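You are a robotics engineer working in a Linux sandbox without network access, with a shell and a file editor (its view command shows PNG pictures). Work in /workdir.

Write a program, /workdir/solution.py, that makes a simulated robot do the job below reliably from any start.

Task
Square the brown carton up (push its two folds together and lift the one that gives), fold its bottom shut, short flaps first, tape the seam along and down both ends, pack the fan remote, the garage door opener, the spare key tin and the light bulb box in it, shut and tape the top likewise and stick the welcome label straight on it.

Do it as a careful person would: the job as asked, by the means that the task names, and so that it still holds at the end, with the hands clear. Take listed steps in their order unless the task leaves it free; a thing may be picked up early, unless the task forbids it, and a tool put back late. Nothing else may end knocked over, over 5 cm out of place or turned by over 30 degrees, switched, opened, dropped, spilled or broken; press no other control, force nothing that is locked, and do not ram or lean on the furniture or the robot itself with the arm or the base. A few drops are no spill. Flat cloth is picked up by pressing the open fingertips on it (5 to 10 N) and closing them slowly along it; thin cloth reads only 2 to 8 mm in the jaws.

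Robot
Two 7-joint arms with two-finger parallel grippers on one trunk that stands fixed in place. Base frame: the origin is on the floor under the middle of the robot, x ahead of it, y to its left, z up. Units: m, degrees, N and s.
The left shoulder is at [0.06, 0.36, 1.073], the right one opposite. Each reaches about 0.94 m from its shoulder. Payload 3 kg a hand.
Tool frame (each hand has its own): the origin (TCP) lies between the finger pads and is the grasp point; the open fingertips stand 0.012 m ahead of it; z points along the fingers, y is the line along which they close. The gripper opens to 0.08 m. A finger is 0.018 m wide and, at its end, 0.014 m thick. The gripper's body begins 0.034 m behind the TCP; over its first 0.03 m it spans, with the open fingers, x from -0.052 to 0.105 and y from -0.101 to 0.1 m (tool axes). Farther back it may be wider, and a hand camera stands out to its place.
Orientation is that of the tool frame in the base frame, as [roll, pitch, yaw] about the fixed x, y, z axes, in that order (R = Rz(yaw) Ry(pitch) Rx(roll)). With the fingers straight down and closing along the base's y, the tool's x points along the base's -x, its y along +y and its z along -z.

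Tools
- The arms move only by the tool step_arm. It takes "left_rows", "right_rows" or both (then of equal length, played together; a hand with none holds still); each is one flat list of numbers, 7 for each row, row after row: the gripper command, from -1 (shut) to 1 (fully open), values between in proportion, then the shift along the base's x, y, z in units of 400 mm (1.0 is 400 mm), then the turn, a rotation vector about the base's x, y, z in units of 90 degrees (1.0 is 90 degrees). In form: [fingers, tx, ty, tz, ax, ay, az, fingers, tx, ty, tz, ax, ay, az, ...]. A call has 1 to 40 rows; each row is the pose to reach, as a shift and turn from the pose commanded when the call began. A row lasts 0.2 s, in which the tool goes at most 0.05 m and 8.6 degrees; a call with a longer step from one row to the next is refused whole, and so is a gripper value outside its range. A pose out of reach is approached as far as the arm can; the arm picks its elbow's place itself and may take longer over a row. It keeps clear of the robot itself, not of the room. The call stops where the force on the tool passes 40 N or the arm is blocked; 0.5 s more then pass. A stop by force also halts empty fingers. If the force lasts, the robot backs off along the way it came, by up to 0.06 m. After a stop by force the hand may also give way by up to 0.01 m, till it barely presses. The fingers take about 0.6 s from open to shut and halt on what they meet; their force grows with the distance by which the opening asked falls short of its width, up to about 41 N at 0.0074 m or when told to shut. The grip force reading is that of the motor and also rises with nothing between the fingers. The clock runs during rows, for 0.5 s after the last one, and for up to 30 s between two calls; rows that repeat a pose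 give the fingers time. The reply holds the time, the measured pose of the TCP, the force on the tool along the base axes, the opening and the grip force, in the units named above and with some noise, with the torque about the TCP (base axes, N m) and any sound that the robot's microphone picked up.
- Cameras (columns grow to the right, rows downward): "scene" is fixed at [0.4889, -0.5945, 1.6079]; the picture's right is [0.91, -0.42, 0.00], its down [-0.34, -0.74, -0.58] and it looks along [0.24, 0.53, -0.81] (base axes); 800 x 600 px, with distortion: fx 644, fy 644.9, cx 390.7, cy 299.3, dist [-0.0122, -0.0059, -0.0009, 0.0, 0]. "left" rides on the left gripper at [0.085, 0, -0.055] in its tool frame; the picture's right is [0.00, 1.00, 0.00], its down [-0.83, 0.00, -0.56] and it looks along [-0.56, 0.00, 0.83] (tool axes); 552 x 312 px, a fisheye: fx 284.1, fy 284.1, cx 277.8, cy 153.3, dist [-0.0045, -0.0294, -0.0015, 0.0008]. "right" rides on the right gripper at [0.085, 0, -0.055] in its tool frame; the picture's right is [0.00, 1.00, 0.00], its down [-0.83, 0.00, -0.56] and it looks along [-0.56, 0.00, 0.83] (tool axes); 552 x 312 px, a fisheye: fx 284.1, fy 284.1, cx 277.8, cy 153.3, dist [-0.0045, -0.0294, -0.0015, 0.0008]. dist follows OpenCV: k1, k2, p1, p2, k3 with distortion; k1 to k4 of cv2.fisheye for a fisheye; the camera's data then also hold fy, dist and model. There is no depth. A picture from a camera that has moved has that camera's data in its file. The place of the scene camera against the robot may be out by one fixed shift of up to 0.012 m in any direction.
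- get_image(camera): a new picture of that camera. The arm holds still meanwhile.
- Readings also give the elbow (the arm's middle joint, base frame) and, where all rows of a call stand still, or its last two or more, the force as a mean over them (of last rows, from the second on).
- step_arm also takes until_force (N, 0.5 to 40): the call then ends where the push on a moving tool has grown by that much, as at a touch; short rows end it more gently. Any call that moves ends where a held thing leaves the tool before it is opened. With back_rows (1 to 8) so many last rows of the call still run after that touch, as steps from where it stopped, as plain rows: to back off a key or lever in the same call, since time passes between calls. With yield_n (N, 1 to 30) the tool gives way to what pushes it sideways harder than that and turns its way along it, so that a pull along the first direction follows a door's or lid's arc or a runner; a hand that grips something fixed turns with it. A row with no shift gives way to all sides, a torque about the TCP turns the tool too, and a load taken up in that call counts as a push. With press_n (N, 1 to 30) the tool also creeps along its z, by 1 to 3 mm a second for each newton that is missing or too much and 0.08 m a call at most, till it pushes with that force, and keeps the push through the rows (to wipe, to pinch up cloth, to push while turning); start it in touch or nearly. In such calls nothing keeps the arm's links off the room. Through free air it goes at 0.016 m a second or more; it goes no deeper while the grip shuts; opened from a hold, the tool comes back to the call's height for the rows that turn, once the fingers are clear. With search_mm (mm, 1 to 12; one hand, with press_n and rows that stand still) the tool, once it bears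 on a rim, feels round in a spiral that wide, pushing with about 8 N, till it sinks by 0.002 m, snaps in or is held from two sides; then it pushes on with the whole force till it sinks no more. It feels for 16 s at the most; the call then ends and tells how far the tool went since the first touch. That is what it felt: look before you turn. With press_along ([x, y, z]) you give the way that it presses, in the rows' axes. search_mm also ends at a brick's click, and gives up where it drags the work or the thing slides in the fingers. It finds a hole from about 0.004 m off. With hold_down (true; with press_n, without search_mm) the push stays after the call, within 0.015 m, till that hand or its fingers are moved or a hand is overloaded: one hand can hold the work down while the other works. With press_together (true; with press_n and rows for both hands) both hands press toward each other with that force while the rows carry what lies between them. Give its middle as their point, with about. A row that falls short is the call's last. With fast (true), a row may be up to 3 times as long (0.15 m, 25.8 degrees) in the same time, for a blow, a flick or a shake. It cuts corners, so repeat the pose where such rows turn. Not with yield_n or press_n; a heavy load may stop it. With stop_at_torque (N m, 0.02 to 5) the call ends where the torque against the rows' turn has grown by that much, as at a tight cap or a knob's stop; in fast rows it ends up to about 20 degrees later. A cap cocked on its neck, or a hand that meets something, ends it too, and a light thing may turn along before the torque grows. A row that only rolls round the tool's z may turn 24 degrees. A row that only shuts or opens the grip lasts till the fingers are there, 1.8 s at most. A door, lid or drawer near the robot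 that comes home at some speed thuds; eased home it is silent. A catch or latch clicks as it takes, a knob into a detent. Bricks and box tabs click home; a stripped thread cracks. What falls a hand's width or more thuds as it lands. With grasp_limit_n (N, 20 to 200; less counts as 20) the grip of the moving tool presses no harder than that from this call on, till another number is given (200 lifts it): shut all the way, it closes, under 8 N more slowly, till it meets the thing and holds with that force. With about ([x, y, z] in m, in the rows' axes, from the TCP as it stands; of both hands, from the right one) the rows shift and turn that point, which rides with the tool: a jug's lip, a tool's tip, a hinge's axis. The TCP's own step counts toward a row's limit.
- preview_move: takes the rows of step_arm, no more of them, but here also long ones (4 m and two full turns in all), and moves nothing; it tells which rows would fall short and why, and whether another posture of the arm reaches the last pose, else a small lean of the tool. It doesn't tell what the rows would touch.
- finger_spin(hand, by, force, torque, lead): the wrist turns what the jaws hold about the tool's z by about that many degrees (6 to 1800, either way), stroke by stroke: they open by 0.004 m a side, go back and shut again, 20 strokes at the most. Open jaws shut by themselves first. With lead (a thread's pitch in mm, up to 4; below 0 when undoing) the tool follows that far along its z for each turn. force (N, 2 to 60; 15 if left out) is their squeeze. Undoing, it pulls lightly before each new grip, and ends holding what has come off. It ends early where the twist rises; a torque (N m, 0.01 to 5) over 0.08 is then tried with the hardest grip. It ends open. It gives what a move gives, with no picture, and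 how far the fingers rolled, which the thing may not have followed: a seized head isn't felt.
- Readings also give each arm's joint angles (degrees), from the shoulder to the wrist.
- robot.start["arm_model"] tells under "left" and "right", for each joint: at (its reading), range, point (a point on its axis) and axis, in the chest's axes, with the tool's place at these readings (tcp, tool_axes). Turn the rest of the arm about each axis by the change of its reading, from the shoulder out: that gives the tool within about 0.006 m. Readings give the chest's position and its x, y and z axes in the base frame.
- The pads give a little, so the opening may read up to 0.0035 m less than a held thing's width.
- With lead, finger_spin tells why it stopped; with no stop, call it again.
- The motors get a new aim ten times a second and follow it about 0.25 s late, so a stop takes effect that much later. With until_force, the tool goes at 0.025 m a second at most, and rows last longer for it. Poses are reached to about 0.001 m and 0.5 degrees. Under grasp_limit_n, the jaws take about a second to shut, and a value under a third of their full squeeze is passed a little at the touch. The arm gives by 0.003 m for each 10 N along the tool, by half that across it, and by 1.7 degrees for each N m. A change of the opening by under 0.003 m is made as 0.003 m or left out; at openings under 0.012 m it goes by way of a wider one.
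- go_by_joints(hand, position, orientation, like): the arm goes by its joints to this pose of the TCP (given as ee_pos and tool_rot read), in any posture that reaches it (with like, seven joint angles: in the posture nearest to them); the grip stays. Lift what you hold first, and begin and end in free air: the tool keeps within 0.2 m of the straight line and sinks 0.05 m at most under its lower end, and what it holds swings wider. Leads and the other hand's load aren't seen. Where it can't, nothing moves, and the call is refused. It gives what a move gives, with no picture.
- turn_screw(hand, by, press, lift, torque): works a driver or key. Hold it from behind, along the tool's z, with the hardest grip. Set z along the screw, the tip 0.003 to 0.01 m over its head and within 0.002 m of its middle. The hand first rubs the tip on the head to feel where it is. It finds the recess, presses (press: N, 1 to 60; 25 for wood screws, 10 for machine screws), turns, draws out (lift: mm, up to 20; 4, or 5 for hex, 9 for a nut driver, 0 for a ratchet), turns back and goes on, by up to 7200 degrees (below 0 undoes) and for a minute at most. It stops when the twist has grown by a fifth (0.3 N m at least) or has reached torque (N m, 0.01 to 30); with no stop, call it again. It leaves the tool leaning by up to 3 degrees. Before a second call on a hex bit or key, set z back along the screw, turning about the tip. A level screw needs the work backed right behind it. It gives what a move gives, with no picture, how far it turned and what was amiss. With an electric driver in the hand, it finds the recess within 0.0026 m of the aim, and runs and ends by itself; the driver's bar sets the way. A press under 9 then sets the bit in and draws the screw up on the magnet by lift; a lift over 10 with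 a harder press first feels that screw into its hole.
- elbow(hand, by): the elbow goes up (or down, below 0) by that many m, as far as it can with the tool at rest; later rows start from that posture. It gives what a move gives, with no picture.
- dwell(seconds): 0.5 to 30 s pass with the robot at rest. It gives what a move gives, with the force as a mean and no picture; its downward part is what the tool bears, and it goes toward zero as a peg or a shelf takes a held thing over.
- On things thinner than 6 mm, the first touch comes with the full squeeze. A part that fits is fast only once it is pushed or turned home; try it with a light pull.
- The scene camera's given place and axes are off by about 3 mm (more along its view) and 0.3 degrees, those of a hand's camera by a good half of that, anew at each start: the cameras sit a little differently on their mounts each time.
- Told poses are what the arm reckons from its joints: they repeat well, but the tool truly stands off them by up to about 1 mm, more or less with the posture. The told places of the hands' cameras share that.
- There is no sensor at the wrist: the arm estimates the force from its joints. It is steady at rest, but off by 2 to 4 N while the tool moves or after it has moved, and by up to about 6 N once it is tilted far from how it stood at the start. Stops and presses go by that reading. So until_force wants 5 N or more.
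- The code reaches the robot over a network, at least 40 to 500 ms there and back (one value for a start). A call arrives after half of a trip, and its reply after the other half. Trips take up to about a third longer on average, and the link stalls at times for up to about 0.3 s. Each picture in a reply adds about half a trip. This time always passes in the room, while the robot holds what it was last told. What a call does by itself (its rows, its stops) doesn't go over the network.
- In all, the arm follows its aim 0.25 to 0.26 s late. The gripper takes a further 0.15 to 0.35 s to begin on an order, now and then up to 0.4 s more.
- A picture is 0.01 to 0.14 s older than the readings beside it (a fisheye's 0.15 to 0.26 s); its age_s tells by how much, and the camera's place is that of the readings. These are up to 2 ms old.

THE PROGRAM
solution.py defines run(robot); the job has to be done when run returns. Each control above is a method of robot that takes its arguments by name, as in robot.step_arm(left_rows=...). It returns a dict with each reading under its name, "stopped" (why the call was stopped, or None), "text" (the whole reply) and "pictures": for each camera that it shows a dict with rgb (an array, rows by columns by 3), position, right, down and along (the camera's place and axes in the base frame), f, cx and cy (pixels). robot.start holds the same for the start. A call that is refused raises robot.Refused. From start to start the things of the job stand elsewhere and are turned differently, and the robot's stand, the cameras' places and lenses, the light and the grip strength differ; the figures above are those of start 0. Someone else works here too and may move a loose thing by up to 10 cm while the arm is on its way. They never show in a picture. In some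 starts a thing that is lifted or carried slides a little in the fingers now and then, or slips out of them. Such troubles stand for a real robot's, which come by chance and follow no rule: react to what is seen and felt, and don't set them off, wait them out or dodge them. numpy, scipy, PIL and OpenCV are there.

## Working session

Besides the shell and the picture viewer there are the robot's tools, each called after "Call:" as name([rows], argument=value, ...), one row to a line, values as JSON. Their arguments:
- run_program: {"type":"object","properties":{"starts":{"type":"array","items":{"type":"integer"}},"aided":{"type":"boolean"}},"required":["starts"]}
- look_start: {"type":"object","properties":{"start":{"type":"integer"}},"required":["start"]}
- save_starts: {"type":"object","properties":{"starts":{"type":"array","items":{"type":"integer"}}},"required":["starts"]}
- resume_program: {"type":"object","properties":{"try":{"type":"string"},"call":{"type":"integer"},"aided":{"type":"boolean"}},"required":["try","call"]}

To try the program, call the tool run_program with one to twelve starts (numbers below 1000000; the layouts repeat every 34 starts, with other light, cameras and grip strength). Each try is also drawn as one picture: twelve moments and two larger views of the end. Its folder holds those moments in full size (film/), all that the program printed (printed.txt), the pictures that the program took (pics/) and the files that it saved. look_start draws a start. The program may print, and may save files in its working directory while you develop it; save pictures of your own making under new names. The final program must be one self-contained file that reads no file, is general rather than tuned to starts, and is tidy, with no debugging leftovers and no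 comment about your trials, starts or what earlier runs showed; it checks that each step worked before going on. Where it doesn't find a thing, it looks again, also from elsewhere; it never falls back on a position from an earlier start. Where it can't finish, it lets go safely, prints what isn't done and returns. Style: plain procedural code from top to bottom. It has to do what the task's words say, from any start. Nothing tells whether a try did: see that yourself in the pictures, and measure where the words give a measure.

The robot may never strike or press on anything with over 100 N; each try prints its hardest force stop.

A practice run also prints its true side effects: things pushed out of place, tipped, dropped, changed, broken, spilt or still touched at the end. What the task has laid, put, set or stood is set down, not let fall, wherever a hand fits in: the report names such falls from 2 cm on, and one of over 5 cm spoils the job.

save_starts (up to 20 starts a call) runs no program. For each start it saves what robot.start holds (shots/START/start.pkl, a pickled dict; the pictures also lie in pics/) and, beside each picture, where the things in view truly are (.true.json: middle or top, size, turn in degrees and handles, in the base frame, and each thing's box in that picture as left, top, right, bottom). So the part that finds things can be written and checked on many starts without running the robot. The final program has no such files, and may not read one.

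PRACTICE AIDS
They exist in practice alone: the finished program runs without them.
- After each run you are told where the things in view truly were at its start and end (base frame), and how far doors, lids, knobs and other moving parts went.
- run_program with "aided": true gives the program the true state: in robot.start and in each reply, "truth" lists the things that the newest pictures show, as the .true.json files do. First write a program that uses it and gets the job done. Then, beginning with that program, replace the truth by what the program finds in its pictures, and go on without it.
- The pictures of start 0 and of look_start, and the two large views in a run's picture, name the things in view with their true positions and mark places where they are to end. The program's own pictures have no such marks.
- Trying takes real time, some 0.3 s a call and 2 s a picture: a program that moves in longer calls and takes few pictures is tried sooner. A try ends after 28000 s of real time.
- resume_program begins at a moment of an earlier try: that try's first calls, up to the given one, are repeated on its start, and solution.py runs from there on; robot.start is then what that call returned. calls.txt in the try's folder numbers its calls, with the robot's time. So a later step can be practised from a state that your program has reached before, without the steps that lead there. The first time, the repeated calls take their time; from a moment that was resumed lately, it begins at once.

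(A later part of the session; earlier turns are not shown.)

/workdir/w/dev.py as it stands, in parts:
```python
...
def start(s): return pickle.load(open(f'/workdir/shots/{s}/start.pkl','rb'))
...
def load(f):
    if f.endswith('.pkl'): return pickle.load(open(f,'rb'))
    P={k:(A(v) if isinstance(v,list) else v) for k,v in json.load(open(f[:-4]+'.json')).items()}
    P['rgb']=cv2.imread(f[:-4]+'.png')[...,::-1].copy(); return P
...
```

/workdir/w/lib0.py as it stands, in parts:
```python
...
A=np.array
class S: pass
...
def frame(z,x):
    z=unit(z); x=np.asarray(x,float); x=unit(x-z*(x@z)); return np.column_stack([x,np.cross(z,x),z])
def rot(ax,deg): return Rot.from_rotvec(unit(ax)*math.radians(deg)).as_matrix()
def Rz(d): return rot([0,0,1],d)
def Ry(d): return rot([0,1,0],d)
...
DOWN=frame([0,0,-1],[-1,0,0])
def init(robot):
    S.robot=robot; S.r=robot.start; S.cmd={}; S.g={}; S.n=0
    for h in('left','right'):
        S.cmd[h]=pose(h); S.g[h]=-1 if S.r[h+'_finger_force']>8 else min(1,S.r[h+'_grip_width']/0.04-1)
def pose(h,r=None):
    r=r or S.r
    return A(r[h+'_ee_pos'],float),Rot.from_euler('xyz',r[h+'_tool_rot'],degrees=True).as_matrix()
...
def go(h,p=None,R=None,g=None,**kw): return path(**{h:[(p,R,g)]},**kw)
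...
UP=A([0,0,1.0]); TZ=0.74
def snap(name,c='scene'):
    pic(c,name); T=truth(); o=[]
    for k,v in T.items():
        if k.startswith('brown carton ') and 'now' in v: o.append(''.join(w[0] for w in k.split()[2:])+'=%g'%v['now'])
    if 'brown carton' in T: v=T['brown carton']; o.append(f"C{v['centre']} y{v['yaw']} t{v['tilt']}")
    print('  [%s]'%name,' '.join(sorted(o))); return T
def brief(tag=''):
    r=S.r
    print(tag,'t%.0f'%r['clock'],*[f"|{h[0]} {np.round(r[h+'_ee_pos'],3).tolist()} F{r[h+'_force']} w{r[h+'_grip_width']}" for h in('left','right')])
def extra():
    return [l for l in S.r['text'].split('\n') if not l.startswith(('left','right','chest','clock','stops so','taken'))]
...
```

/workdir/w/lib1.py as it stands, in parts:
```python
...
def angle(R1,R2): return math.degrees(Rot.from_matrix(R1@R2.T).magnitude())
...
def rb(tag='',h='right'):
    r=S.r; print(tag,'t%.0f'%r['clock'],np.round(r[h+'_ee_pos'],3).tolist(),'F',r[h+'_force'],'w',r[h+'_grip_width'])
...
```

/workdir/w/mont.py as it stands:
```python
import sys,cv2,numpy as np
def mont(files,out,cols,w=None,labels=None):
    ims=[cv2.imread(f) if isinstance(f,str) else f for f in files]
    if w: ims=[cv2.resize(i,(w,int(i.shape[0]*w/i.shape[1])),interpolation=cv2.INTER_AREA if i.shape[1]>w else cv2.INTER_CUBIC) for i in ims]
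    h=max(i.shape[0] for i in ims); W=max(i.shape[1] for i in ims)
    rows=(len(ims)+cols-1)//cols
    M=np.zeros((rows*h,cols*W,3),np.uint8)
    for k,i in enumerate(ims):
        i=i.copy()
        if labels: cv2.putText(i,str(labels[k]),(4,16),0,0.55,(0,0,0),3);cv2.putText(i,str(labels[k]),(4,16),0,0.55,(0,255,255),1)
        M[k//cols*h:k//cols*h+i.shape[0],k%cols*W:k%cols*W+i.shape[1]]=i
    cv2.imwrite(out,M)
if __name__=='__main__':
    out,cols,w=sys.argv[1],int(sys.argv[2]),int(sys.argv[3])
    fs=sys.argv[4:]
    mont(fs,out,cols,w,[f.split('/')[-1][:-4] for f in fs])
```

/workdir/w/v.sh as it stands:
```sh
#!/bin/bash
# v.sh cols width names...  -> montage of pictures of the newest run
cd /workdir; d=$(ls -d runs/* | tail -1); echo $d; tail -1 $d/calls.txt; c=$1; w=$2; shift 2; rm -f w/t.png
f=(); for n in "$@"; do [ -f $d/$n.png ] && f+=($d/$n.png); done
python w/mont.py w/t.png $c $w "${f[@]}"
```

View /workdir/w/t.png

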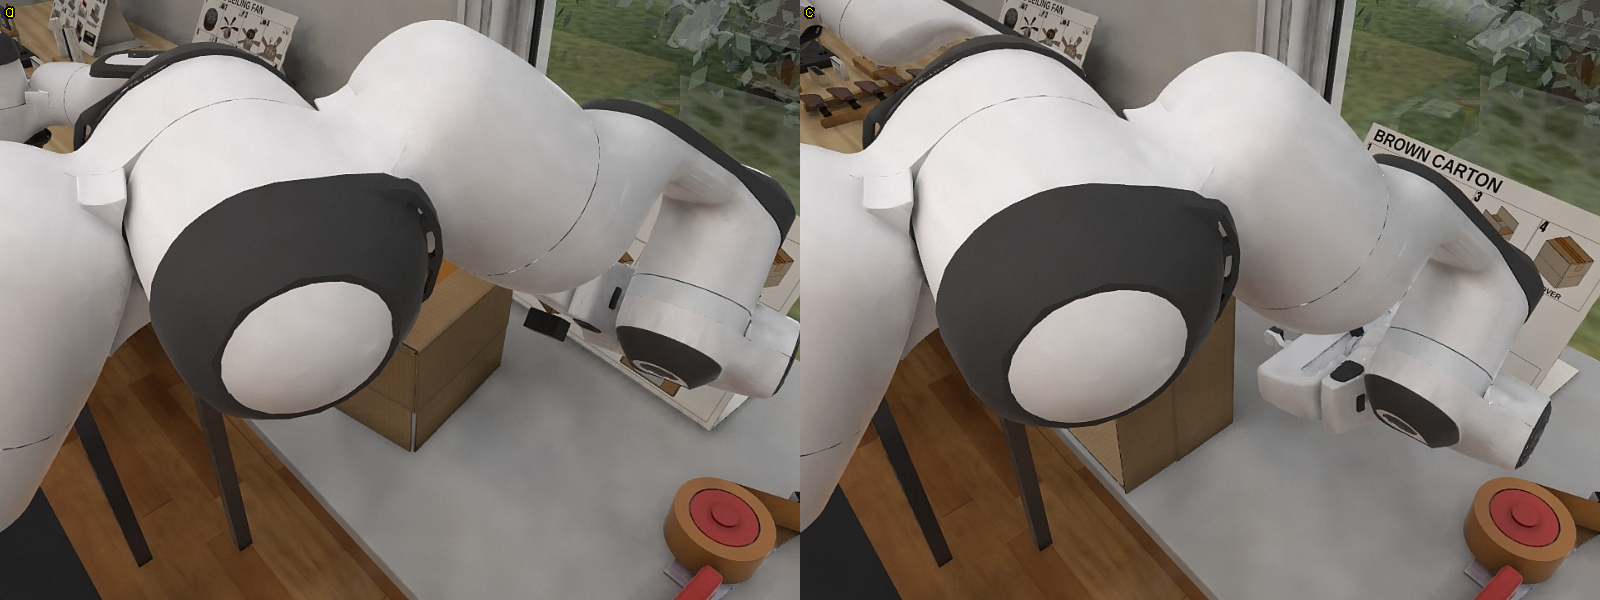

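```bash
cd /workdir; head -24 runs/039_start19/printed.txt | cut -c1-330; python - <<'E'
import pickle
s=pickle.load(open('/workdir/shots/19/start.pkl','rb'))
print([k for k in s]); print(s['text'][:1500]); print(s['arm_model']['left'])
P=s['pictures']['left']; print({k:v for k,v in P.items() if k!='rgb'})
E
```

```text
gun t306 [0.65, -0.656, 0.769] F [0.5, -0.6, -1.4] w 0.0218
  [g] C[0.622, -0.278, 0.871] y1.0 t90 bbf=90.3 btf=1.4 bw=90 fbf=90.1 ftf=-0.1 lbf=90.4 ltf=0 lw=90 rw=90
{'name': 'red tape gun', 'centre': [0.69, -0.641, 0.769], 'size': [0.307, 0.125, 0.058], 'yaw': -2.0, 'tilt': 0, 'foot_top_z': [0.74, 0.798], 'handles': [[0.596, -0.654, 0.769]]}
pre t314 |l [0.577, -0.07, 0.896] F[-1.8, -2.1, 1.8] w0.0398 |r [0.581, -0.324, 0.895] F[-2.3, -1.4, 4.5] w0.0399
[34.0, 34.2, -6.1, 115.7, 121.1, 68.3, -17.6] [-28.3, 31.6, 10.4, 121.5, 72.5, 85.2, -18.0]
sq t316 |l [0.579, -0.1, 0.895] F[-2.1, 8.0, 2.3] w0.0398 |r [0.581, -0.294, 0.895] F[-0.6, -10.3, 2.4] w0.0399
   off left [0.003 0.009 0.054] 10 [-29.0, 97.9, 84.3, 96.3, -18.4, 26.4, -208.2]
   off right [-0.002 -0.008  0.054] 2 [-20.7, 39.2, 8.5, 97.3, 65.4, 96.5, 85.1]
rolled t329 |l [0.662, -0.096, 0.957] F[2.6, 13.3, -1.5] w0.0405 |r [0.661, -0.297, 0.957] F[-4.8, -14.7, 4.5] w0.0406
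  [r-45] C[0.695, -0.272, 0.976] y12.0 t92 bbf=90.2 btf=1 bw=88 fbf=90.1 ftf=-0 ltf=0 rtf=-0 rw=92
   off left [0.003 0.009 0.055] 10 [-28.9, 98.4, 84.1, 96.1, -18.6, 26.4, -208.7]
   off right [-0.003 -0.009  0.053] 2 [-20.7, 40.1, 8.4, 97.1, 65.3, 96.3, 84.4]
down t331 |l [0.662, -0.097, 0.951] F[3.0, 12.2, -1.9] w0.0405 |r [0.66, -0.297, 0.949] F[-4.4, -14.4, 5.8] w0.0405
   off left [-0.004  0.     0.055] 10 [-36.9, 94.6, 87.0, 103.4, -18.4, 29.3, -204.4]
   off right [-0.003 -0.     0.052] 2 [-24.1, 35.8, 7.1, 95.0, 64.0, 101.9, 89.1]
[-36.9, 94.6, 87.0, 103.4, -18.4, 29.3, -204.4] [-24.1, 35.8, 7.1, 95.0, 64.0, 101.9, 89.1]
  [a] C[0.664, -0.288, 0.871] y10.0 t90 bbf=90.2 btf=1.2 bw=88 fbf=90.1 ftf=1.4 lbf=89.9 ltf=0 lw=92 rtf=-0 rw=92
  [b] C[0.664, -0.288, 0.871] y10.0 t90 bbf=90.2 btf=1.2 bw=88 fbf=90.1 ftf=1.4 lbf=89.9 ltf=0 lw=92 rbf=89.9 rtf=-0 rw=92
{'name': 'brown carton', 'centre': [0.664, -0.288, 0.871], 'size': [0.22, 0.101, 0.004], 'yaw': 10.0, 'tilt': 90, 'foot_top_z': [0.821, 0.922]}
   off left [-0.004  0.     0.055] 10 [-40.2, 76.3, 87.0, 116.8, 49.5, 11.2, -91.9]
   off right [-0.002 -0.     0.053] 2 [-31.9, 22.3, 12.5, 115.3, 73.7, 95.3, -12.8]
   off left [-0.004  0.     0.056] 9 [-35.8, 83.9, 81.5, 112.4, 78.3, 11.8, -66.8]
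   off right [-0.003  0.     0.053] 2 [-31.7, 29.9, 13.6, 120.3, 77.6, 90.3, -61.2]
pre t341 |l [0.597, -0.07, 0.95] F[-1.7, -1.5, 1.2] w0.0398 |r [0.603, -0.323, 0.947] F[-2.2, 0.6, 2.8] w0.0399
['stopped', 'text', 'clock', 'left_ee_pos', 'left_tool_rot', 'left_force', 'left_moment', 'left_grip_width', 'left_finger_force', 'left_joint angles', 'left_elbow', 'right_ee_pos', 'right_tool_rot', 'right_force', 'right_moment', 'right_grip_width', 'right_finger_force', 'right_joint angles', 'right_elbow', 'chest position', 'chest axes', 'pictures', 'arm_model']
clock: 0.0
left_ee_pos: [0.5529, 0.2801, 1.0219]
left_tool_rot: [179.9, 0.0, 179.8]
left_force: [0.0, 0.0, 0.0]
left_moment: [0.0, 0.0, 0.0]
left_grip_width: 0.0799
left_finger_force: 0.1
left_joint angles: [5.5, -4.9, 3.7, 132.0, 0.3, 52.9, 8.8]
left_elbow: [0.1139, 0.3491, 1.3951]
right_ee_pos: [0.6078, -0.3064, 1.063]
right_tool_rot: [180.0, 0.0, -180.0]
right_force: [0.0, 0.0, 0.0]
right_moment: [0.0, 0.0, 0.0]
right_grip_width: 0.0799
right_finger_force: 0.1
right_joint angles: [4.7, 0.9, 0.9, 118.7, 0.0, 60.4, 5.6]
right_elbow: [0.147, -0.352, 1.3881]
chest position: [-0.0, 0.0001, 1.0729]
chest axes: [[1.0, 0.0004, 0.0], [-0.0004, 1.0, 0.0], [0.0, 0.0, 1.0]]
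{'at': [5.5, -4.86, 3.73, 131.98, 0.31, 52.89, 8.83], 'range': [[-164.0, 164.0], [-99.0, 99.0], [-164.0, 164.0], [6.0, 174.0], [-164.0, 164.0], [-33.0, 179.0], [-209.0, 119.0]], 'point': [[0.06, 0.36, 0.0], [0.06, 0.36, 0.0], [0.0333, 0.3626, 0.3149], [0.1145, 0.3494, 0.3218], [0.466, 0.2932, 0.1559], [0.466, 0.2932, 0.1559], [0.5529, 0.2795, 0.0488]], 'axis': [[0.0, 0.0, -1.0], [0.0959, 0.9954, 0.0], [0.0844, -0.0081, -0.9964], [0.1603, 0.9871, 0.0055], [-0.7876, 0.1245, 0.6035], [0.157, 0.9876, 0.0012], [0.0001, -0.0012, 1.0]], 'slides': [False, False, False, False, False, False, False], 'tcp': [0.5529, 0.2796, -0.0512], 'tool_axes': [[-1.0, 0.0035, 0.0001], [0.0035, 1.0, 0.0012], [-0.0001, 0.0012, -1.0]]}
{'position': array([0.4682, 0.2803, 1.0762]), 'right': array([0.0013, 1.    , 0.0012]), 'down': array([ 0.8277, -0.0018,  0.5613]), 'along': array([ 5.613e-01,  2.000e-04, -8.277e-01]), 'f': 284.1, 'cx': 277.8, 'cy': 153.3, 'fy': 284.1, 'dist': array([-0.0045, -0.0294, -0.0015,  0.0008]), 'model': 'fisheye', 'age_s': 0.184}
```

```bash
cd /workdir; sed -n 193,203p runs/039_start19/calls.txt; cat > w/lib2.py <<'E'
def path(left=None,right=None,step=0.04,turn=8.0,hold=0,keep=(),**kw):
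    W={h:w for h,w in(('left',left),('right',right)) if w is not None}
    n=max(len(w) for w in W.values())
    seq={h:[] for h in W}; cur={h:(*S.cmd[h],S.g[h]) for h in W}
    for i in range(n):
        tg={}; m=1
        for h in W:
            p,R,g=W[h][min(i,len(W[h])-1)]
            p=cur[h][0] if p is None else A(p,float); R=cur[h][1] if R is None else R; g=cur[h][2] if g is None else g
            rv=Rot.from_matrix(R@cur[h][1].T).as_rotvec(); tg[h]=(p,rv,g)
            m=max(m,math.ceil(np.linalg.norm(p-cur[h][0])/step-1e-6),math.ceil(math.degrees(np.linalg.norm(rv))/turn-1e-6))
        for h in W:
            p,rv,g=tg[h]
            seq[h]+=[(cur[h][0]+(p-cur[h][0])*k/m,Rot.from_rotvec(rv*k/m).as_matrix()@cur[h][1],g) for k in range(1,m+1)]
            cur[h]=seq[h][-1]
    for h in W: seq[h]+=[seq[h][-1]]*hold
    N=len(seq[h]); i=0
    while i<N:
        j=min(N,i+40)
        for h in W:
            j=next((k for k in range(i,j) if angle(seq[h][k][1],S.cmd[h][1])>165),j)
        args={h+'_rows':[float(v) for p,R,g in seq[h][i:j] for v in(g,*((p-S.cmd[h][0])/0.4),*(Rot.from_matrix(R@S.cmd[h][1].T).as_rotvec()/(math.pi/2)))] for h in W}
        S.r=S.robot.step_arm(**args,**kw); S.n+=1
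        odd=[l for l in S.r['text'].split('\n') if l.strip() and not any(l.startswith(k+':') for k in S.r) and not l.startswith(('stops so','taken'))]
        if odd and 'as much as was asked' not in odd[0]: print('   !!',*[o[:260] for o in odd])
        ok=not S.r['stopped']
        for h in W:
            S.g[h]=seq[h][j-1][2]
            p,R=pose(h)
            S.cmd[h]=(p,R) if S.r['stopped'] or any(k in kw for k in('press_n','yield_n')) else seq[h][j-1][:2]
            if np.linalg.norm(p-S.cmd[h][0])>0.02 or angle(R,S.cmd[h][1])>6:
                print('   off',h,(p-S.cmd[h][0]).round(3),round(angle(R,S.cmd[h][1])),S.r[h+'_joint angles'],[l for l in S.r['text'].split('\n') if l.startswith(('taken','stops'))]); S.cmd[h]=(p,R); ok=False
        if not ok: return False
        i=j
    return True
E
cat > w/e1.py <<'E'
def roll(P,half,m,r0,z1,x1):
    def ps(h,r,p,out):
        s=1 if h=='left' else -1
        R=rot(m,r)@frame(-s*m,UP)@Ry(-10)
        return p+s*m*(half+out+0.0015)-R[:,2]*0.012,R,0.0
    H=('left','right')
    path(**{h:[ps(h,r0,P+UP*0.1,0.05),ps(h,r0,P,0.03)] for h in H}); brief('pre'); print(S.r['left_joint angles'],S.r['right_joint angles'])
    path(**{h:[ps(h,r0,P,-0.005)] for h in H},step=0.006,hold=1); brief('sq')
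    Q=A([x1,P[1],z1]); hi=0.955
    path(**{h:[ps(h,r0,A([P[0],P[1],hi]),-0.005),ps(h,r0+90,A([x1,P[1],hi]),-0.005),ps(h,r0+90,Q+UP*0.008,-0.005)] for h in H},step=0.02,turn=6); brief('rolled'); snap('r%d'%r0,'left')
    path(**{h:[ps(h,r0+90,Q,-0.005)] for h in H},step=0.004,hold=1); brief('down')
    path(**{h:[ps(h,r0+90,Q,0.03),ps(h,r0+90,Q+UP*0.06,0.05)] for h in H},step=0.015); print(S.r['left_joint angles'],S.r['right_joint angles'])
def run(robot):
    init(robot)
    C=A([0.6206,-0.1965,0]); e=Rz(1)@[1,0,0]; m=np.cross(UP,e)
    roll(C-e*0.04+UP*0.894,0.08325,m,-45,0.894,0.66); T=snap('b','left'); print(T.get('brown carton'))
    roll(A([0.66-0.055,C[1],0.894]),0.08325,m,-90,0.825,0.64); T=snap('d','left'); print(T.get('brown carton'),T.get('brown carton inside'))
    for k,v in T.items():
        if 'top flap' in k or 'wall' in k: print(k,v['centre'],v['pivot'])
E
cat w/lib0.py w/lib1.py w/lib2.py w/e1.py > solution.py
```

```text
193 295.8 s get_image
194 298.6 s step_arm
195 302.3 s go_by_joints
196 304.2 s step_arm
197 305.9 s step_arm
198 307.8 s step_arm
199 309.8 s step_arm
200 309.9 s get_image
201 313.8 s step_arm
202 315.8 s step_arm
203 322.8 s step_arm
```

Call:
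resume_program(try="runs/039_start19", call=200, aided=true)

```text
start 19: the program ran to its end; ended at 340 s after 14 calls; force stops 0; side effects: none; picture: runs/040_start19/film.png
truly, at the start (base frame, m): brown carton middle [0.634, -0.133, 0.742], turned -83.0 degrees; fan remote middle [0.723, 0.176, 0.75], turned -26.0 degrees; brown carton inside top [0.59, -0.139, 0.823], turned -83.0 degrees; garage door opener middle [0.478, 0.138, 0.75], turned 42.0 degrees; spare key tin middle [0.593, 0.082, 0.752], turned 43.0 degrees; light bulb box middle [0.679, 0.067, 0.759], turned -82.0 degrees; welcome label middle [0.821, 0.051, 0.815], turned -100.0 degrees; globe bulb middle [0.53, 0.438, 0.772], turned -90.0 degrees; brown carton back bottom flap middle [0.564, -0.304, 0.751], turned to 0.0 degrees (shut 90.0, open 0.0); brown carton back wall middle [0.654, -0.292, 0.751], turned to 178.0 degrees (shut 90.0, open 0.0); brown carton right bottom flap middle [0.571, -0.333, 0.745], turned to -0.0 degrees (shut 90.0, open 0.0); brown carton right wall middle [0.658, -0.322, 0.745], turned to 2.0 degrees (shut 90.0, open 0.0); finial nut middle [0.53, 0.482, 0.774], turned -90.0 degrees; brown carton back top flap middle [0.745, -0.28, 0.751], turned to 0.0 degrees (shut 90.0, open 0.0); center post middle [0.53, 0.525, 0.791], turned -90.0 degrees; brown carton right top flap middle [0.745, -0.311, 0.745], turned to -0.0 degrees (shut 90.0, open 0.0)
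truly, at the end (base frame, m): brown carton middle [0.601, -0.279, 0.792], turned -179.0 degrees; welcome label middle [0.821, 0.051, 0.815], turned -100.0 degrees; brown carton front top flap middle [0.601, -0.279, 0.884], turned to 0.0 degrees (shut 90.0, open 0.0); brown carton back top flap middle [0.599, -0.116, 0.884], turned to 0.7 degrees (shut 90.0, open 0.0); brown carton back wall middle [0.599, -0.115, 0.792], turned to 90.0 degrees (shut 90.0, open 0.0); brown carton left top flap middle [0.712, -0.195, 0.88], turned to 0.0 degrees (shut 90.0, open 0.0); brown carton right top flap middle [0.489, -0.199, 0.88], turned to 0.7 degrees (shut 90.0, open 0.0); brown carton right wall middle [0.488, -0.199, 0.792], turned to 90.0 degrees (shut 90.0, open 0.0); label feeder middle [0.846, 0.047, 0.777], turned -100.0 degrees; red tape gun middle [0.69, -0.641, 0.769], turned -2.0 degrees; carton leaflet middle [0.992, -0.344, 0.873], turned -94.0 degrees
truly, parts that move: brown carton back bottom flap turns from 90 (shut) to 0 (open) degrees: 0 at the start, 0 to 90.3 on the way, 90.2 at the end; brown carton back wall turns from 90 (shut) to 0 (open) degrees: 178 at the start, 90 to 178 on the way, 90 at the end; brown carton right bottom flap turns from 90 (shut) to 0 (open) degrees: -0 at the start, -0 to -0 on the way, -0 at the end; brown carton right wall turns from 90 (shut) to 0 (open) degrees: 2 at the start, 2 to 90 on the way, 90 at the end; brown carton back top flap turns from 90 (shut) to 0 (open) degrees: 0 at the start, 0 to 1.4 on the way, 0.7 at the end; brown carton right top flap turns from 90 (shut) to 0 (open) degrees: -0 at the start, -0 to 0.7 on the way, 0.7 at the end; brown carton left wall turns from 90 (shut) to 0 (open) degrees: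 90 at the start, 89.9 to 90 on the way, 89.9 at the end; brown carton left bottom flap turns from 90 (shut) to 0 (open) degrees: 90.4 at the start, 89.9 to 90.4 on the way, 89.9 at the end
pre t314 |l [0.576, -0.071, 0.896] F[-1.3, -1.6, 1.6] w0.0398 |r [0.582, -0.323, 0.896] F[-3.1, 1.0, 1.0] w0.0399
[33.0, 34.2, -5.0, 115.6, 120.7, 68.1, -18.1] [-28.1, 31.6, 10.3, 121.4, 72.8, 85.0, -17.8]
sq t316 |l [0.578, -0.101, 0.895] F[-4.0, 8.6, 3.9] w0.0398 |r [0.582, -0.295, 0.896] F[-0.3, -11.1, 1.4] w0.0399
rolled t320 |l [0.662, -0.101, 0.903] F[0.2, 6.5, -0.2] w0.0398 |r [0.664, -0.294, 0.904] F[-1.7, -10.2, 2.3] w0.0399
  [r-45] C[0.64, -0.279, 0.862] y105.0 t89 bbf=90.3 btf=0.8 bw=90.1 fbf=90.1 ftf=0 lbf=90 ltf=0 lw=89.9 rtf=0.4 rw=89.9
down t322 |l [0.662, -0.1, 0.894] F[-1.3, 6.0, 0.5] w0.0398 |r [0.664, -0.294, 0.895] F[0.5, -8.6, 3.4] w0.0399
[23.7, 40.5, -4.0, 95.1, 97.1, 76.5, 90.4] [-23.3, 41.7, 6.8, 92.7, 62.7, 100.3, 87.6]
  [b] C[0.64, -0.279, 0.853] y90.0 t90 bbf=90.3 btf=0.8 bw=90.1 fbf=90.1 ftf=0 lbf=90 ltf=0 lw=89.9 rtf=0.7 rw=89.9
{'name': 'brown carton', 'centre': [0.64, -0.279, 0.853], 'size': [0.22, 0.101, 0.004], 'yaw': 90.0, 'tilt': 90, 'foot_top_z': [0.744, 0.963]}
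pre t329 |l [0.6, -0.07, 0.894] F[-1.1, -2.3, 1.8] w0.0398 |r [0.606, -0.323, 0.894] F[-0.7, -0.6, 2.8] w0.0399
[31.6, 38.6, -5.3, 112.5, 125.9, 74.7, -64.9] [-32.1, 37.5, 14.4, 117.0, 76.0, 87.6, -62.8]
sq t331 |l [0.602, -0.1, 0.894] F[-2.0, 7.4, 2.5] w0.0398 |r [0.606, -0.293, 0.894] F[-0.6, -11.9, 1.8] w0.0399
rolled t337 |l [0.64, -0.1, 0.834] F[-2.0, 6.8, 1.7] w0.0398 |r [0.643, -0.294, 0.835] F[0.1, -8.6, 2.8] w0.0399
  [r-90] C[0.603, -0.279, 0.799] y-179.0 t90 btf=0.7 bw=90.1 fbf=90.1 ftf=0 ltf=0 rtf=0.7 rw=89.9
down t338 |l [0.64, -0.1, 0.827] F[-1.7, 6.3, 2.3] w0.0398 |r [0.643, -0.294, 0.828] F[-1.2, -9.3, 4.7] w0.0399
[24.3, 42.0, -1.7, 101.7, 104.2, 68.9, 36.2] [-26.0, 41.7, 9.4, 102.7, 64.3, 88.4, 35.1]
  [d] C[0.601, -0.279, 0.792] y-179.0 t90 btf=0.7 bw=90 fbf=90.1 ftf=0 ltf=0 rtf=0.7 rw=90
{'name': 'brown carton', 'centre': [0.601, -0.279, 0.792], 'size': [0.22, 0.101, 0.004], 'yaw': -179.0, 'tilt': 90, 'foot_top_z': [0.742, 0.843]} None
brown carton front top flap [0.601, -0.279, 0.884] [0.601, -0.279, 0.843]
brown carton back top flap [0.599, -0.116, 0.884] [0.599, -0.115, 0.843]
brown carton back wall [0.599, -0.115, 0.792] [0.489, -0.119, 0.792]
brown carton left top flap [0.712, -0.195, 0.88] [0.712, -0.195, 0.839]
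brown carton right top flap [0.489, -0.199, 0.88] [0.488, -0.199, 0.839]
brown carton right wall [0.488, -0.199, 0.792] [0.491, -0.279, 0.792]
```

```bash
cd /workdir; cp w/e1.py w/e_flip.py
cat > w/e1.py <<'E'
def pick(c,yaw,z):
    R=Rz(yaw)@DOWN; c=A([*c,z])
    go('left',c+UP*0.15,R,1.0); go('left',c,step=0.02); go('left',g=-1); rb('pick','left'); go('left',[c[0],c[1],1.0])
def run(robot):
    init(robot)
    C=A([0.600,-0.197,0]); e=Rz(1)@[1,0,0]; m=np.cross(UP,e)
    path(left=[([0.6,0.0,1.03],None,None),([0.55,0.1,1.05],DOWN,None)],right=[([0.6,-0.4,1.03],None,None),([0.5,-0.45,1.1],DOWN,None)])
    pick([0.478,0.138],42,0.757)
    R=frame(-UP,m)
    go('left',C-m*0.0265+UP*1.0,R); go('left',C-m*0.0265+UP*0.91,hold=1); print(S.r['left_joint angles']); snap('a')
    for z in(0.87,0.83,0.79,0.766):
        ok=go('left',C-m*0.0265+UP*z,step=0.01,until_force=6); rb(z,'left'); snap('z%d'%(z*1000))
        if not ok: break
    go('left',g=0.5); snap('b','left'); go('left',C-m*0.0265+UP*1.0,step=0.02); snap('c','left')
    pick([0.593,0.082],43,0.757)
    go('left',C+e*0.06+UP*1.0,R); go('left',C+e*0.06+UP*0.91); go('left',g=1,hold=3); print(extra()); go('left',C+UP*1.05); snap('d','left')
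E
cat w/lib0.py w/lib1.py w/lib2.py w/e1.py > solution.py; tail -1 runs/040_start19/calls.txt
```

```text
214 340.3 s get_image
```

Call:
resume_program(try="runs/040_start19", call=214, aided=true)

```text
start 19: the program ran to its end; ended at 389 s after 27 calls; force stops 0; side effects: ho keys was dropped, not set down; spare key tin was let fall 22 cm into its place; picture: runs/041_start19/film.png
truly, at the start (base frame, m): brown carton middle [0.634, -0.133, 0.742], turned -83.0 degrees; fan remote middle [0.723, 0.176, 0.75], turned -26.0 degrees; brown carton inside top [0.59, -0.139, 0.823], turned -83.0 degrees; garage door opener middle [0.478, 0.138, 0.75], turned 42.0 degrees; spare key tin middle [0.593, 0.082, 0.752], turned 43.0 degrees; light bulb box middle [0.679, 0.067, 0.759], turned -82.0 degrees; welcome label middle [0.821, 0.051, 0.815], turned -100.0 degrees; globe bulb middle [0.53, 0.438, 0.772], turned -90.0 degrees; brown carton back bottom flap middle [0.564, -0.304, 0.751], turned to 0.0 degrees (shut 90.0, open 0.0); brown carton back wall middle [0.654, -0.292, 0.751], turned to 178.0 degrees (shut 90.0, open 0.0); brown carton right bottom flap middle [0.571, -0.333, 0.745], turned to -0.0 degrees (shut 90.0, open 0.0); brown carton right wall middle [0.658, -0.322, 0.745], turned to 2.0 degrees (shut 90.0, open 0.0); finial nut middle [0.53, 0.482, 0.774], turned -90.0 degrees; brown carton back top flap middle [0.745, -0.28, 0.751], turned to 0.0 degrees (shut 90.0, open 0.0); center post middle [0.53, 0.525, 0.791], turned -90.0 degrees; brown carton right top flap middle [0.745, -0.311, 0.745], turned to -0.0 degrees (shut 90.0, open 0.0)
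truly, at the end (base frame, m): brown carton middle [0.602, -0.277, 0.793], turned -179.0 degrees; fan remote middle [0.723, 0.176, 0.75], turned -26.0 degrees; brown carton inside top [0.6, -0.195, 0.748], turned -179.0 degrees; garage door opener middle [0.6, -0.222, 0.754], turned -89.0 degrees; spare key tin middle [0.654, -0.175, 0.759], turned -77.0 degrees; light bulb box middle [0.681, 0.067, 0.759], turned -80.0 degrees; welcome label middle [0.821, 0.051, 0.815], turned -100.0 degrees; brown carton front top flap middle [0.602, -0.277, 0.884], turned to -0.3 degrees (shut 90.0, open 0.0); brown carton back top flap middle [0.598, -0.112, 0.884], turned to -1.5 degrees (shut 90.0, open 0.0); brown carton right top flap middle [0.489, -0.197, 0.88], turned to 0.7 degrees (shut 90.0, open 0.0); brown carton left top flap middle [0.712, -0.192, 0.88], turned to 0.0 degrees (shut 90.0, open 0.0); brown carton back wall middle [0.598, -0.113, 0.792], turned to 90.1 degrees (shut 90.0, open 0.0); brown carton right wall middle [0.488, -0.197, 0.793], turned to 89.9 degrees (shut 90.0, open 0.0); brown carton left wall middle [0.712, -0.192, 0.793], turned to 89.9 degrees (shut 90.0, open 0.0); brown carton front bottom flap middle [0.601, -0.236, 0.742], turned to 90.0 degrees (shut 90.0, open 0.0); brown carton back bottom flap middle [0.599, -0.154, 0.742], turned to 89.9 degrees (shut 90.0, open 0.0)
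truly, parts that move: brown carton back bottom flap turns from 90 (shut) to 0 (open) degrees: 0 at the start, 0 to 90.3 on the way, 89.9 at the end; brown carton back wall turns from 90 (shut) to 0 (open) degrees: 178 at the start, 90 to 178 on the way, 90.1 at the end; brown carton right bottom flap turns from 90 (shut) to 0 (open) degrees: -0 at the start, -0 to 89.9 on the way, 89.9 at the end; brown carton right wall turns from 90 (shut) to 0 (open) degrees: 2 at the start, 2 to 90 on the way, 89.9 at the end; brown carton back top flap turns from 90 (shut) to 0 (open) degrees: 0 at the start, -2.2 to 1.4 on the way, -1.5 at the end; brown carton right top flap turns from 90 (shut) to 0 (open) degrees: -0 at the start, -0 to 0.7 on the way, 0.7 at the end; brown carton left bottom flap turns from 90 (shut) to 0 (open) degrees: 90.4 at the start, 89.7 to 90.4 on the way, 89.7 at the end; brown carton left wall turns from 90 (shut) to 0 (open) degrees: 90 at the start, 89.9 to 90 on the way, 89.9 at the end
pick t350 [0.477, 0.138, 0.757] F [-0.7, 0.0, 1.3] w 0.0442
[43.8, 61.0, 7.1, 46.8, -6.3, 72.4, -39.8]
  [a] C[0.601, -0.279, 0.792] y-179.0 t90 btf=0.7 bw=90 fbf=90.1 ftf=0 lbf=89.9 ltf=0 lw=90 rtf=0.7 rw=90
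0.87 t361 [0.6, -0.224, 0.87] F [-0.4, -1.4, 0.9] w 0.0442
  [z870] C[0.601, -0.279, 0.792] y-179.0 t90 bbf=90.2 btf=0.7 bw=90 fbf=90.1 ftf=0 lbf=89.9 ltf=0 lw=90 rtf=0.7 rw=90
0.83 t363 [0.6, -0.224, 0.83] F [0.3, -1.9, 0.1] w 0.0442
  [z830] C[0.602, -0.276, 0.792] y-179.0 t90 bbf=90.2 btf=-0.8 bw=90 fbf=90 ftf=-0.1 ltf=0 rbf=89.9 rtf=0.7 rw=90
0.79 t366 [0.601, -0.223, 0.792] F [0.3, -1.1, -1.2] w 0.0442
  [z790] C[0.603, -0.276, 0.793] y-179.0 t90 btf=-2.1 bw=90.1 fbf=90 ftf=-0.3 ltf=0 rbf=89.9 rtf=0.7 rw=89.9
  [b] C[0.602, -0.277, 0.792] y-179.0 t90 bbf=90.2 btf=-2.2 bw=90.1 fbf=90 ftf=-0.3 lbf=89.9 lw=89.9 rbf=89.9 rtf=0.7 rw=89.9
  [c] C[0.602, -0.277, 0.792] y-179.0 t90 btf=-1.5 bw=90.1 fbf=90 ftf=-0.3 ltf=0 lw=89.9 rbf=89.9 rtf=0.7 rw=89.9
pick t378 [0.592, 0.081, 0.757] F [0.5, -1.6, 0.8] w 0.0497
   off left [-0.008  0.025 -0.   ] 12 [40.7, 66.0, 4.5, 24.4, -4.2, 89.6, -34.7] ['stops so far: 2, the hardest at 52 N']
   off left [-0.007  0.021  0.07 ] 0 [40.9, 66.4, 4.5, 26.6, -4.2, 86.9, -34.5] ['stops so far: 2, the hardest at 52 N']
['heard: thud']
  [d] C[0.602, -0.277, 0.793] y-179.0 t90 bbf=89.9 btf=-1.5 bw=90.1 fbf=90 ftf=-0.3 ltf=0 lw=89.9 rtf=0.7 rw=89.9
```

```bash
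cd /workdir; w/v.sh 3 660 a z870 z830 z790 b d
```

```text
runs/041_start19
241 389.0 s get_image
```

View /workdir/w/t.png

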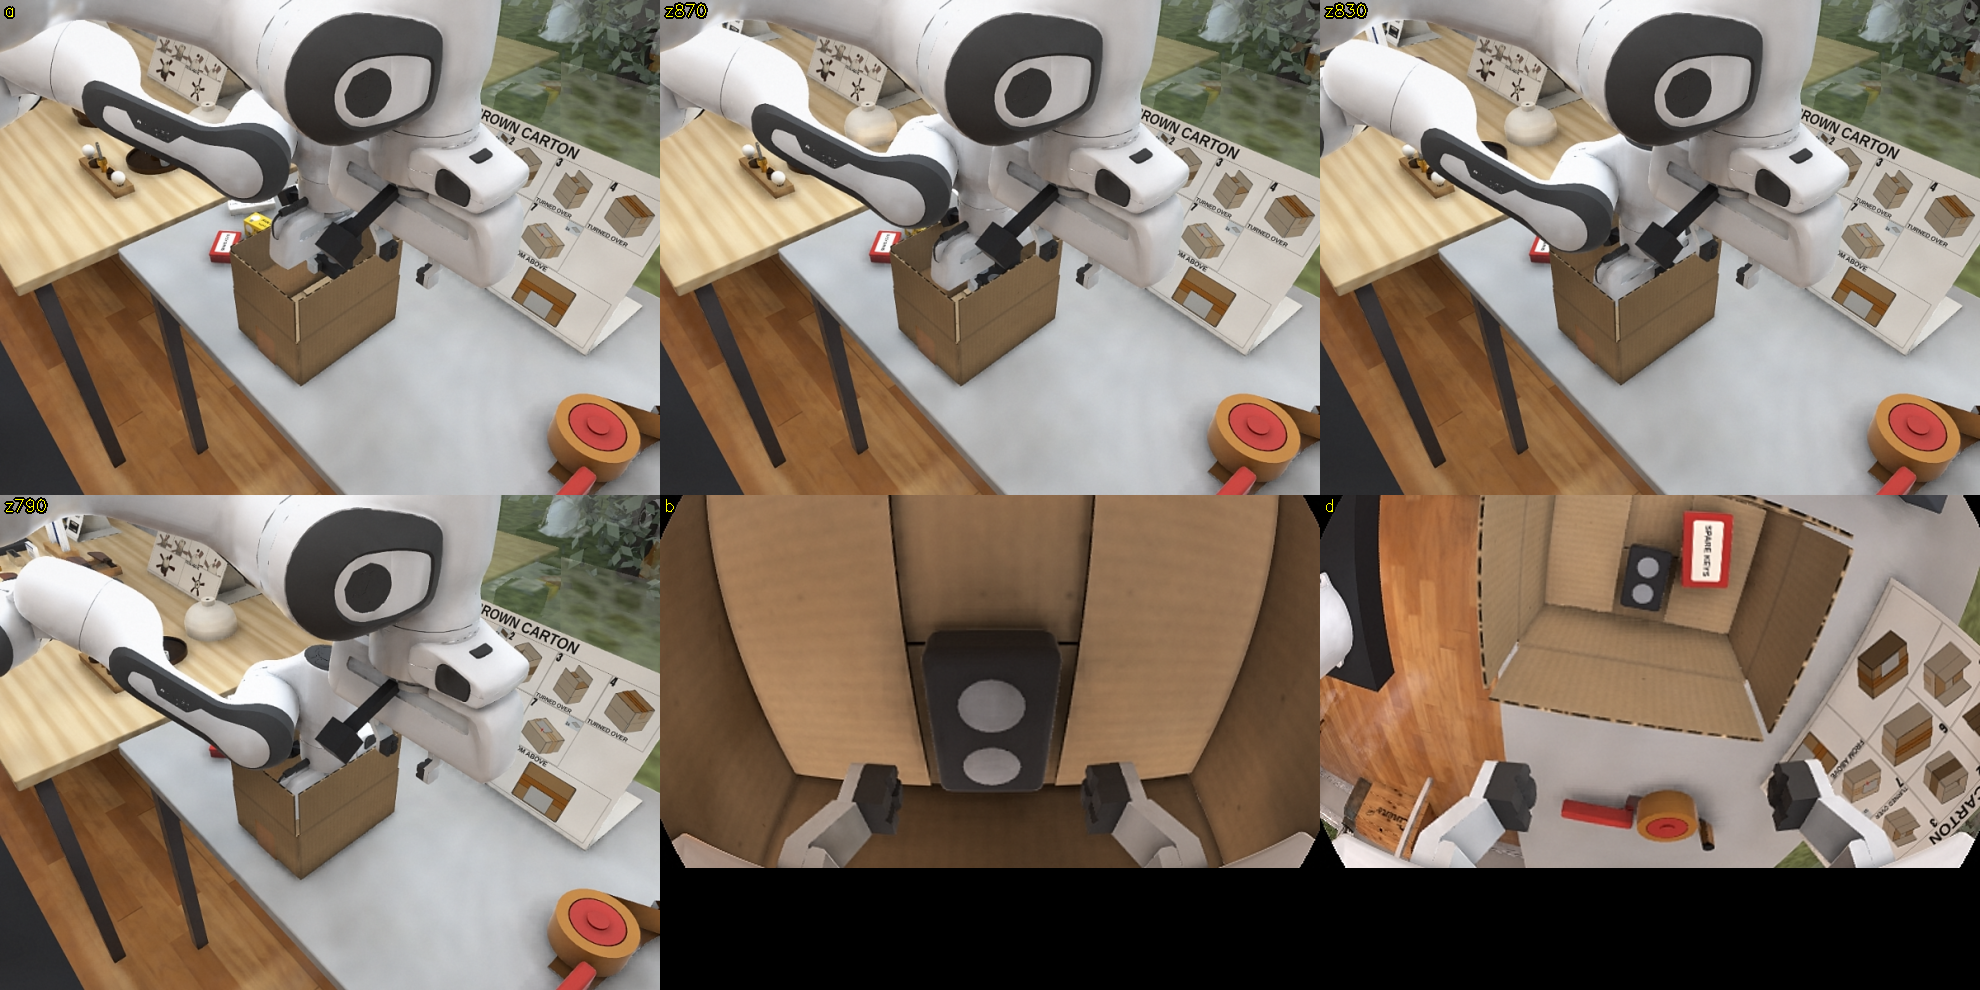

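```bash
cd /workdir
sed -n 222,232p runs/041_start19/calls.txt; cat > w/e1.py <<'E'
def pick(c,yaw,z):
    R=Rz(yaw)@DOWN; c=A([*c,z])
    go('left',c+UP*0.15,R,1.0); go('left',c,step=0.02); go('left',g=-1); rb('pick','left'); go('left',[c[0],c[1],1.0])
def run(robot):
    init(robot)
    C=A([0.600,-0.197,0]); e=Rz(1)@[1,0,0]; m=np.cross(UP,e)
    path(left=[([0.6,0.0,1.03],None,None),([0.55,0.1,1.05],DOWN,None)],right=[([0.6,-0.4,1.03],None,None),([0.4,-0.6,1.1],DOWN,None)])
    R=frame(-UP,m); T=C-m*0.029
    pick([0.478,0.138],42,0.757)
    go('left',T+UP*0.96,R); go('left',T+UP*0.91,hold=1)
    for z in(0.85,0.82,0.80,0.79,0.78,0.77,0.763):
        go('left',T+UP*z,step=0.01,hold=2); rb(z,'left'); print(S.r['left_moment']); snap('z%d'%(z*1000))
    go('left',T+UP*0.80,step=0.01)
    go('left',g=0.5); go('left',T+UP*0.96,step=0.02); snap('c','left')
    pick([0.593,0.082],43,0.757)
    go('left',T+UP*0.96,R); go('left',T+UP*0.85,step=0.02); go('left',g=1,hold=3); print(extra()); go('left',T+UP*0.96); snap('d','left')
E
cat w/lib0.py w/lib1.py w/lib2.py w/e1.py > solution.py
```

```text
222 358.4 s get_image
223 360.7 s step_arm
224 360.8 s get_image
225 363.1 s step_arm
226 363.2 s get_image
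227 365.8 s step_arm
228 365.9 s get_image
229 367.2 s step_arm
230 367.3 s get_image
231 370.2 s step_arm
232 370.3 s get_image
```

Call:
resume_program(try="runs/040_start19", call=214, aided=true)

```text
start 19: the program ran to its end; ended at 393 s after 34 calls; force stops 1, the hardest at 57 N; side effects: ho carton is still touched; ho carton back is still touched; picture: runs/042_start19/film.png
truly, at the start (base frame, m): brown carton middle [0.634, -0.133, 0.742], turned -83.0 degrees; fan remote middle [0.723, 0.176, 0.75], turned -26.0 degrees; brown carton inside top [0.59, -0.139, 0.823], turned -83.0 degrees; garage door opener middle [0.478, 0.138, 0.75], turned 42.0 degrees; spare key tin middle [0.593, 0.082, 0.752], turned 43.0 degrees; light bulb box middle [0.679, 0.067, 0.759], turned -82.0 degrees; welcome label middle [0.821, 0.051, 0.815], turned -100.0 degrees; globe bulb middle [0.53, 0.438, 0.772], turned -90.0 degrees; brown carton back bottom flap middle [0.564, -0.304, 0.751], turned to 0.0 degrees (shut 90.0, open 0.0); brown carton back wall middle [0.654, -0.292, 0.751], turned to 178.0 degrees (shut 90.0, open 0.0); brown carton right bottom flap middle [0.571, -0.333, 0.745], turned to -0.0 degrees (shut 90.0, open 0.0); brown carton right wall middle [0.658, -0.322, 0.745], turned to 2.0 degrees (shut 90.0, open 0.0); finial nut middle [0.53, 0.482, 0.774], turned -90.0 degrees; brown carton back top flap middle [0.745, -0.28, 0.751], turned to 0.0 degrees (shut 90.0, open 0.0); center post middle [0.53, 0.525, 0.791], turned -90.0 degrees; brown carton right top flap middle [0.745, -0.311, 0.745], turned to -0.0 degrees (shut 90.0, open 0.0)
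truly, at the end (base frame, m): brown carton middle [0.598, -0.281, 0.992], turned 180.0 degrees; brown carton inside top [0.598, -0.202, 0.943], turned 180.0 degrees; garage door opener middle [0.601, -0.229, 0.95], turned -89.0 degrees; spare key tin middle [0.594, 0.082, 0.752], turned 43.0 degrees; brown carton front bottom flap middle [0.598, -0.243, 0.939], turned to 90.0 degrees (shut 90.0, open 0.0); brown carton back bottom flap middle [0.599, -0.161, 0.934], turned to 89.9 degrees (shut 90.0, open 0.0); brown carton left bottom flap middle [0.67, -0.202, 0.941], turned to 89.7 degrees (shut 90.0, open 0.0); brown carton right bottom flap middle [0.527, -0.202, 0.94], turned to 89.7 degrees (shut 90.0, open 0.0); brown carton back wall middle [0.598, -0.118, 0.983], turned to 90.0 degrees (shut 90.0, open 0.0); brown carton left wall middle [0.71, -0.2, 0.989], turned to 89.9 degrees (shut 90.0, open 0.0); brown carton right wall middle [0.486, -0.199, 0.986], turned to 89.9 degrees (shut 90.0, open 0.0); brown carton front top flap middle [0.597, -0.277, 1.083], turned to -0.5 degrees (shut 90.0, open 0.0); brown carton right top flap middle [0.485, -0.195, 1.073], turned to 0.7 degrees (shut 90.0, open 0.0); label feeder middle [0.846, 0.047, 0.777], turned -100.0 degrees; carton leaflet middle [0.992, -0.344, 0.873], turned -94.0 degrees
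truly, parts that move: brown carton back bottom flap turns from 90 (shut) to 0 (open) degrees: 0 at the start, 0 to 90.2 on the way, 89.9 at the end; brown carton back wall turns from 90 (shut) to 0 (open) degrees: 178 at the start, 90 to 178 on the way, 90 at the end; brown carton right bottom flap turns from 90 (shut) to 0 (open) degrees: -0 at the start, -0 to 89.9 on the way, 89.7 at the end; brown carton right wall turns from 90 (shut) to 0 (open) degrees: 2 at the start, 2 to 90 on the way, 89.9 at the end; brown carton back top flap turns from 90 (shut) to 0 (open) degrees: 0 at the start, -2.8 to 0.7 on the way, -0.7 at the end; brown carton right top flap turns from 90 (shut) to 0 (open) degrees: -0 at the start, -0 to 0.7 on the way, 0.7 at the end; brown carton front top flap turns from 90 (shut) to 0 (open) degrees: 0 at the start, -0.5 to 0 on the way, -0.5 at the end; brown carton left top flap turns from 90 (shut) to 0 (open) degrees: 0 at the start, 0 to 0 on the way, 0 at the end
pick t350 [0.478, 0.138, 0.758] F [0.5, 0.3, 1.7] w 0.0442
0.85 t360 [0.6, -0.226, 0.851] F [-0.8, 0.4, 1.3] w 0.0442
[-0.1, -0.26, 0.07]
  [z850] C[0.602, -0.279, 0.792] y-179.0 t90 bbf=90.2 btf=-0.6 bw=90 ftf=-0.3 ltf=0 rbf=89.9 rtf=0.7 rw=90
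0.82 t362 [0.6, -0.226, 0.82] F [-0.3, -0.6, 1.3] w 0.0442
[0.08, -0.33, 0.08]
  [z820] C[0.602, -0.279, 0.792] y-179.0 t90 bbf=90.2 btf=-0.8 bw=90 ftf=-0.4 ltf=0 rbf=89.9 rtf=0.7 rw=90
0.8 t363 [0.601, -0.226, 0.8] F [0.6, -1.2, -0.3] w 0.0442
[0.15, -0.14, 0.14]
  [z800] C[0.602, -0.279, 0.792] y-179.0 t90 btf=-1.6 bw=90.1 ftf=-0.4 ltf=0 rbf=89.9 rtf=0.7 rw=89.9
0.79 t365 [0.601, -0.226, 0.79] F [0.1, -3.3, 0.1] w 0.0442
[0.37, -0.2, 0.12]
  [z790] C[0.602, -0.279, 0.792] y-179.0 t90 btf=-2.2 bw=90.1 ftf=-0.4 ltf=0 rbf=89.9 rtf=0.7 rw=89.9
0.78 t366 [0.601, -0.226, 0.783] F [0.8, -0.7, 4.3] w 0.0442
[0.33, -0.12, 0.1]
  [z780] C[0.602, -0.279, 0.792] y-179.0 t90 btf=-2.6 bw=90 ftf=-0.4 ltf=0 rbf=89.9 rtf=0.7 rw=89.9
0.77 t367 [0.601, -0.226, 0.774] F [0.4, -1.4, 4.3] w 0.0442
[0.45, 0.09, 0.01]
  [z770] C[0.601, -0.278, 0.792] y-179.0 t90 btf=-1.5 bw=90 ftf=-0.5 ltf=0 rbf=89.9 rtf=0.7 rw=89.9
0.763 t369 [0.601, -0.226, 0.767] F [-1.7, -0.5, 7.9] w 0.0442
[0.3, -0.24, -0.02]
  [z763] C[0.602, -0.279, 0.792] y-179.0 t90 btf=-1.5 bw=90 ftf=-0.5 ltf=0 rbf=89.9 rtf=0.7 rw=89.9
  [c] C[0.602, -0.279, 0.985] y-179.0 t90 bbf=90.1 btf=-1.5 bw=90.1 fbf=90 ftf=-0.5 lbf=89.8 ltf=0 lw=89.9 rbf=89.8 rtf=0.7 rw=89.9
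   !! the left forearm leant on something, up to 17 N
pick t382 [0.598, 0.078, 0.79] F [-1.2, -1.0, 7.1] w 0.0444
[]
  [d] C[0.598, -0.281, 0.991] y180.0 t93 bbf=89.9 btf=-0.7 bw=90 fbf=90 ftf=-0.5 lbf=89.7 ltf=0 lw=89.9 rbf=89.7 rtf=0.7 rw=89.9
```

```bash
cd /workdir; d=$(ls -d runs/* | tail -1); python - <<E
import cv2
a=[cv2.resize(cv2.imread('$d/z%d.png'%z)[130:480,180:560],None,fx=2,fy=2,interpolation=cv2.INTER_CUBIC) for z in(820,763)]
cv2.imwrite('w/t.png',cv2.hconcat(a))
E
```

```text
(no output)
```

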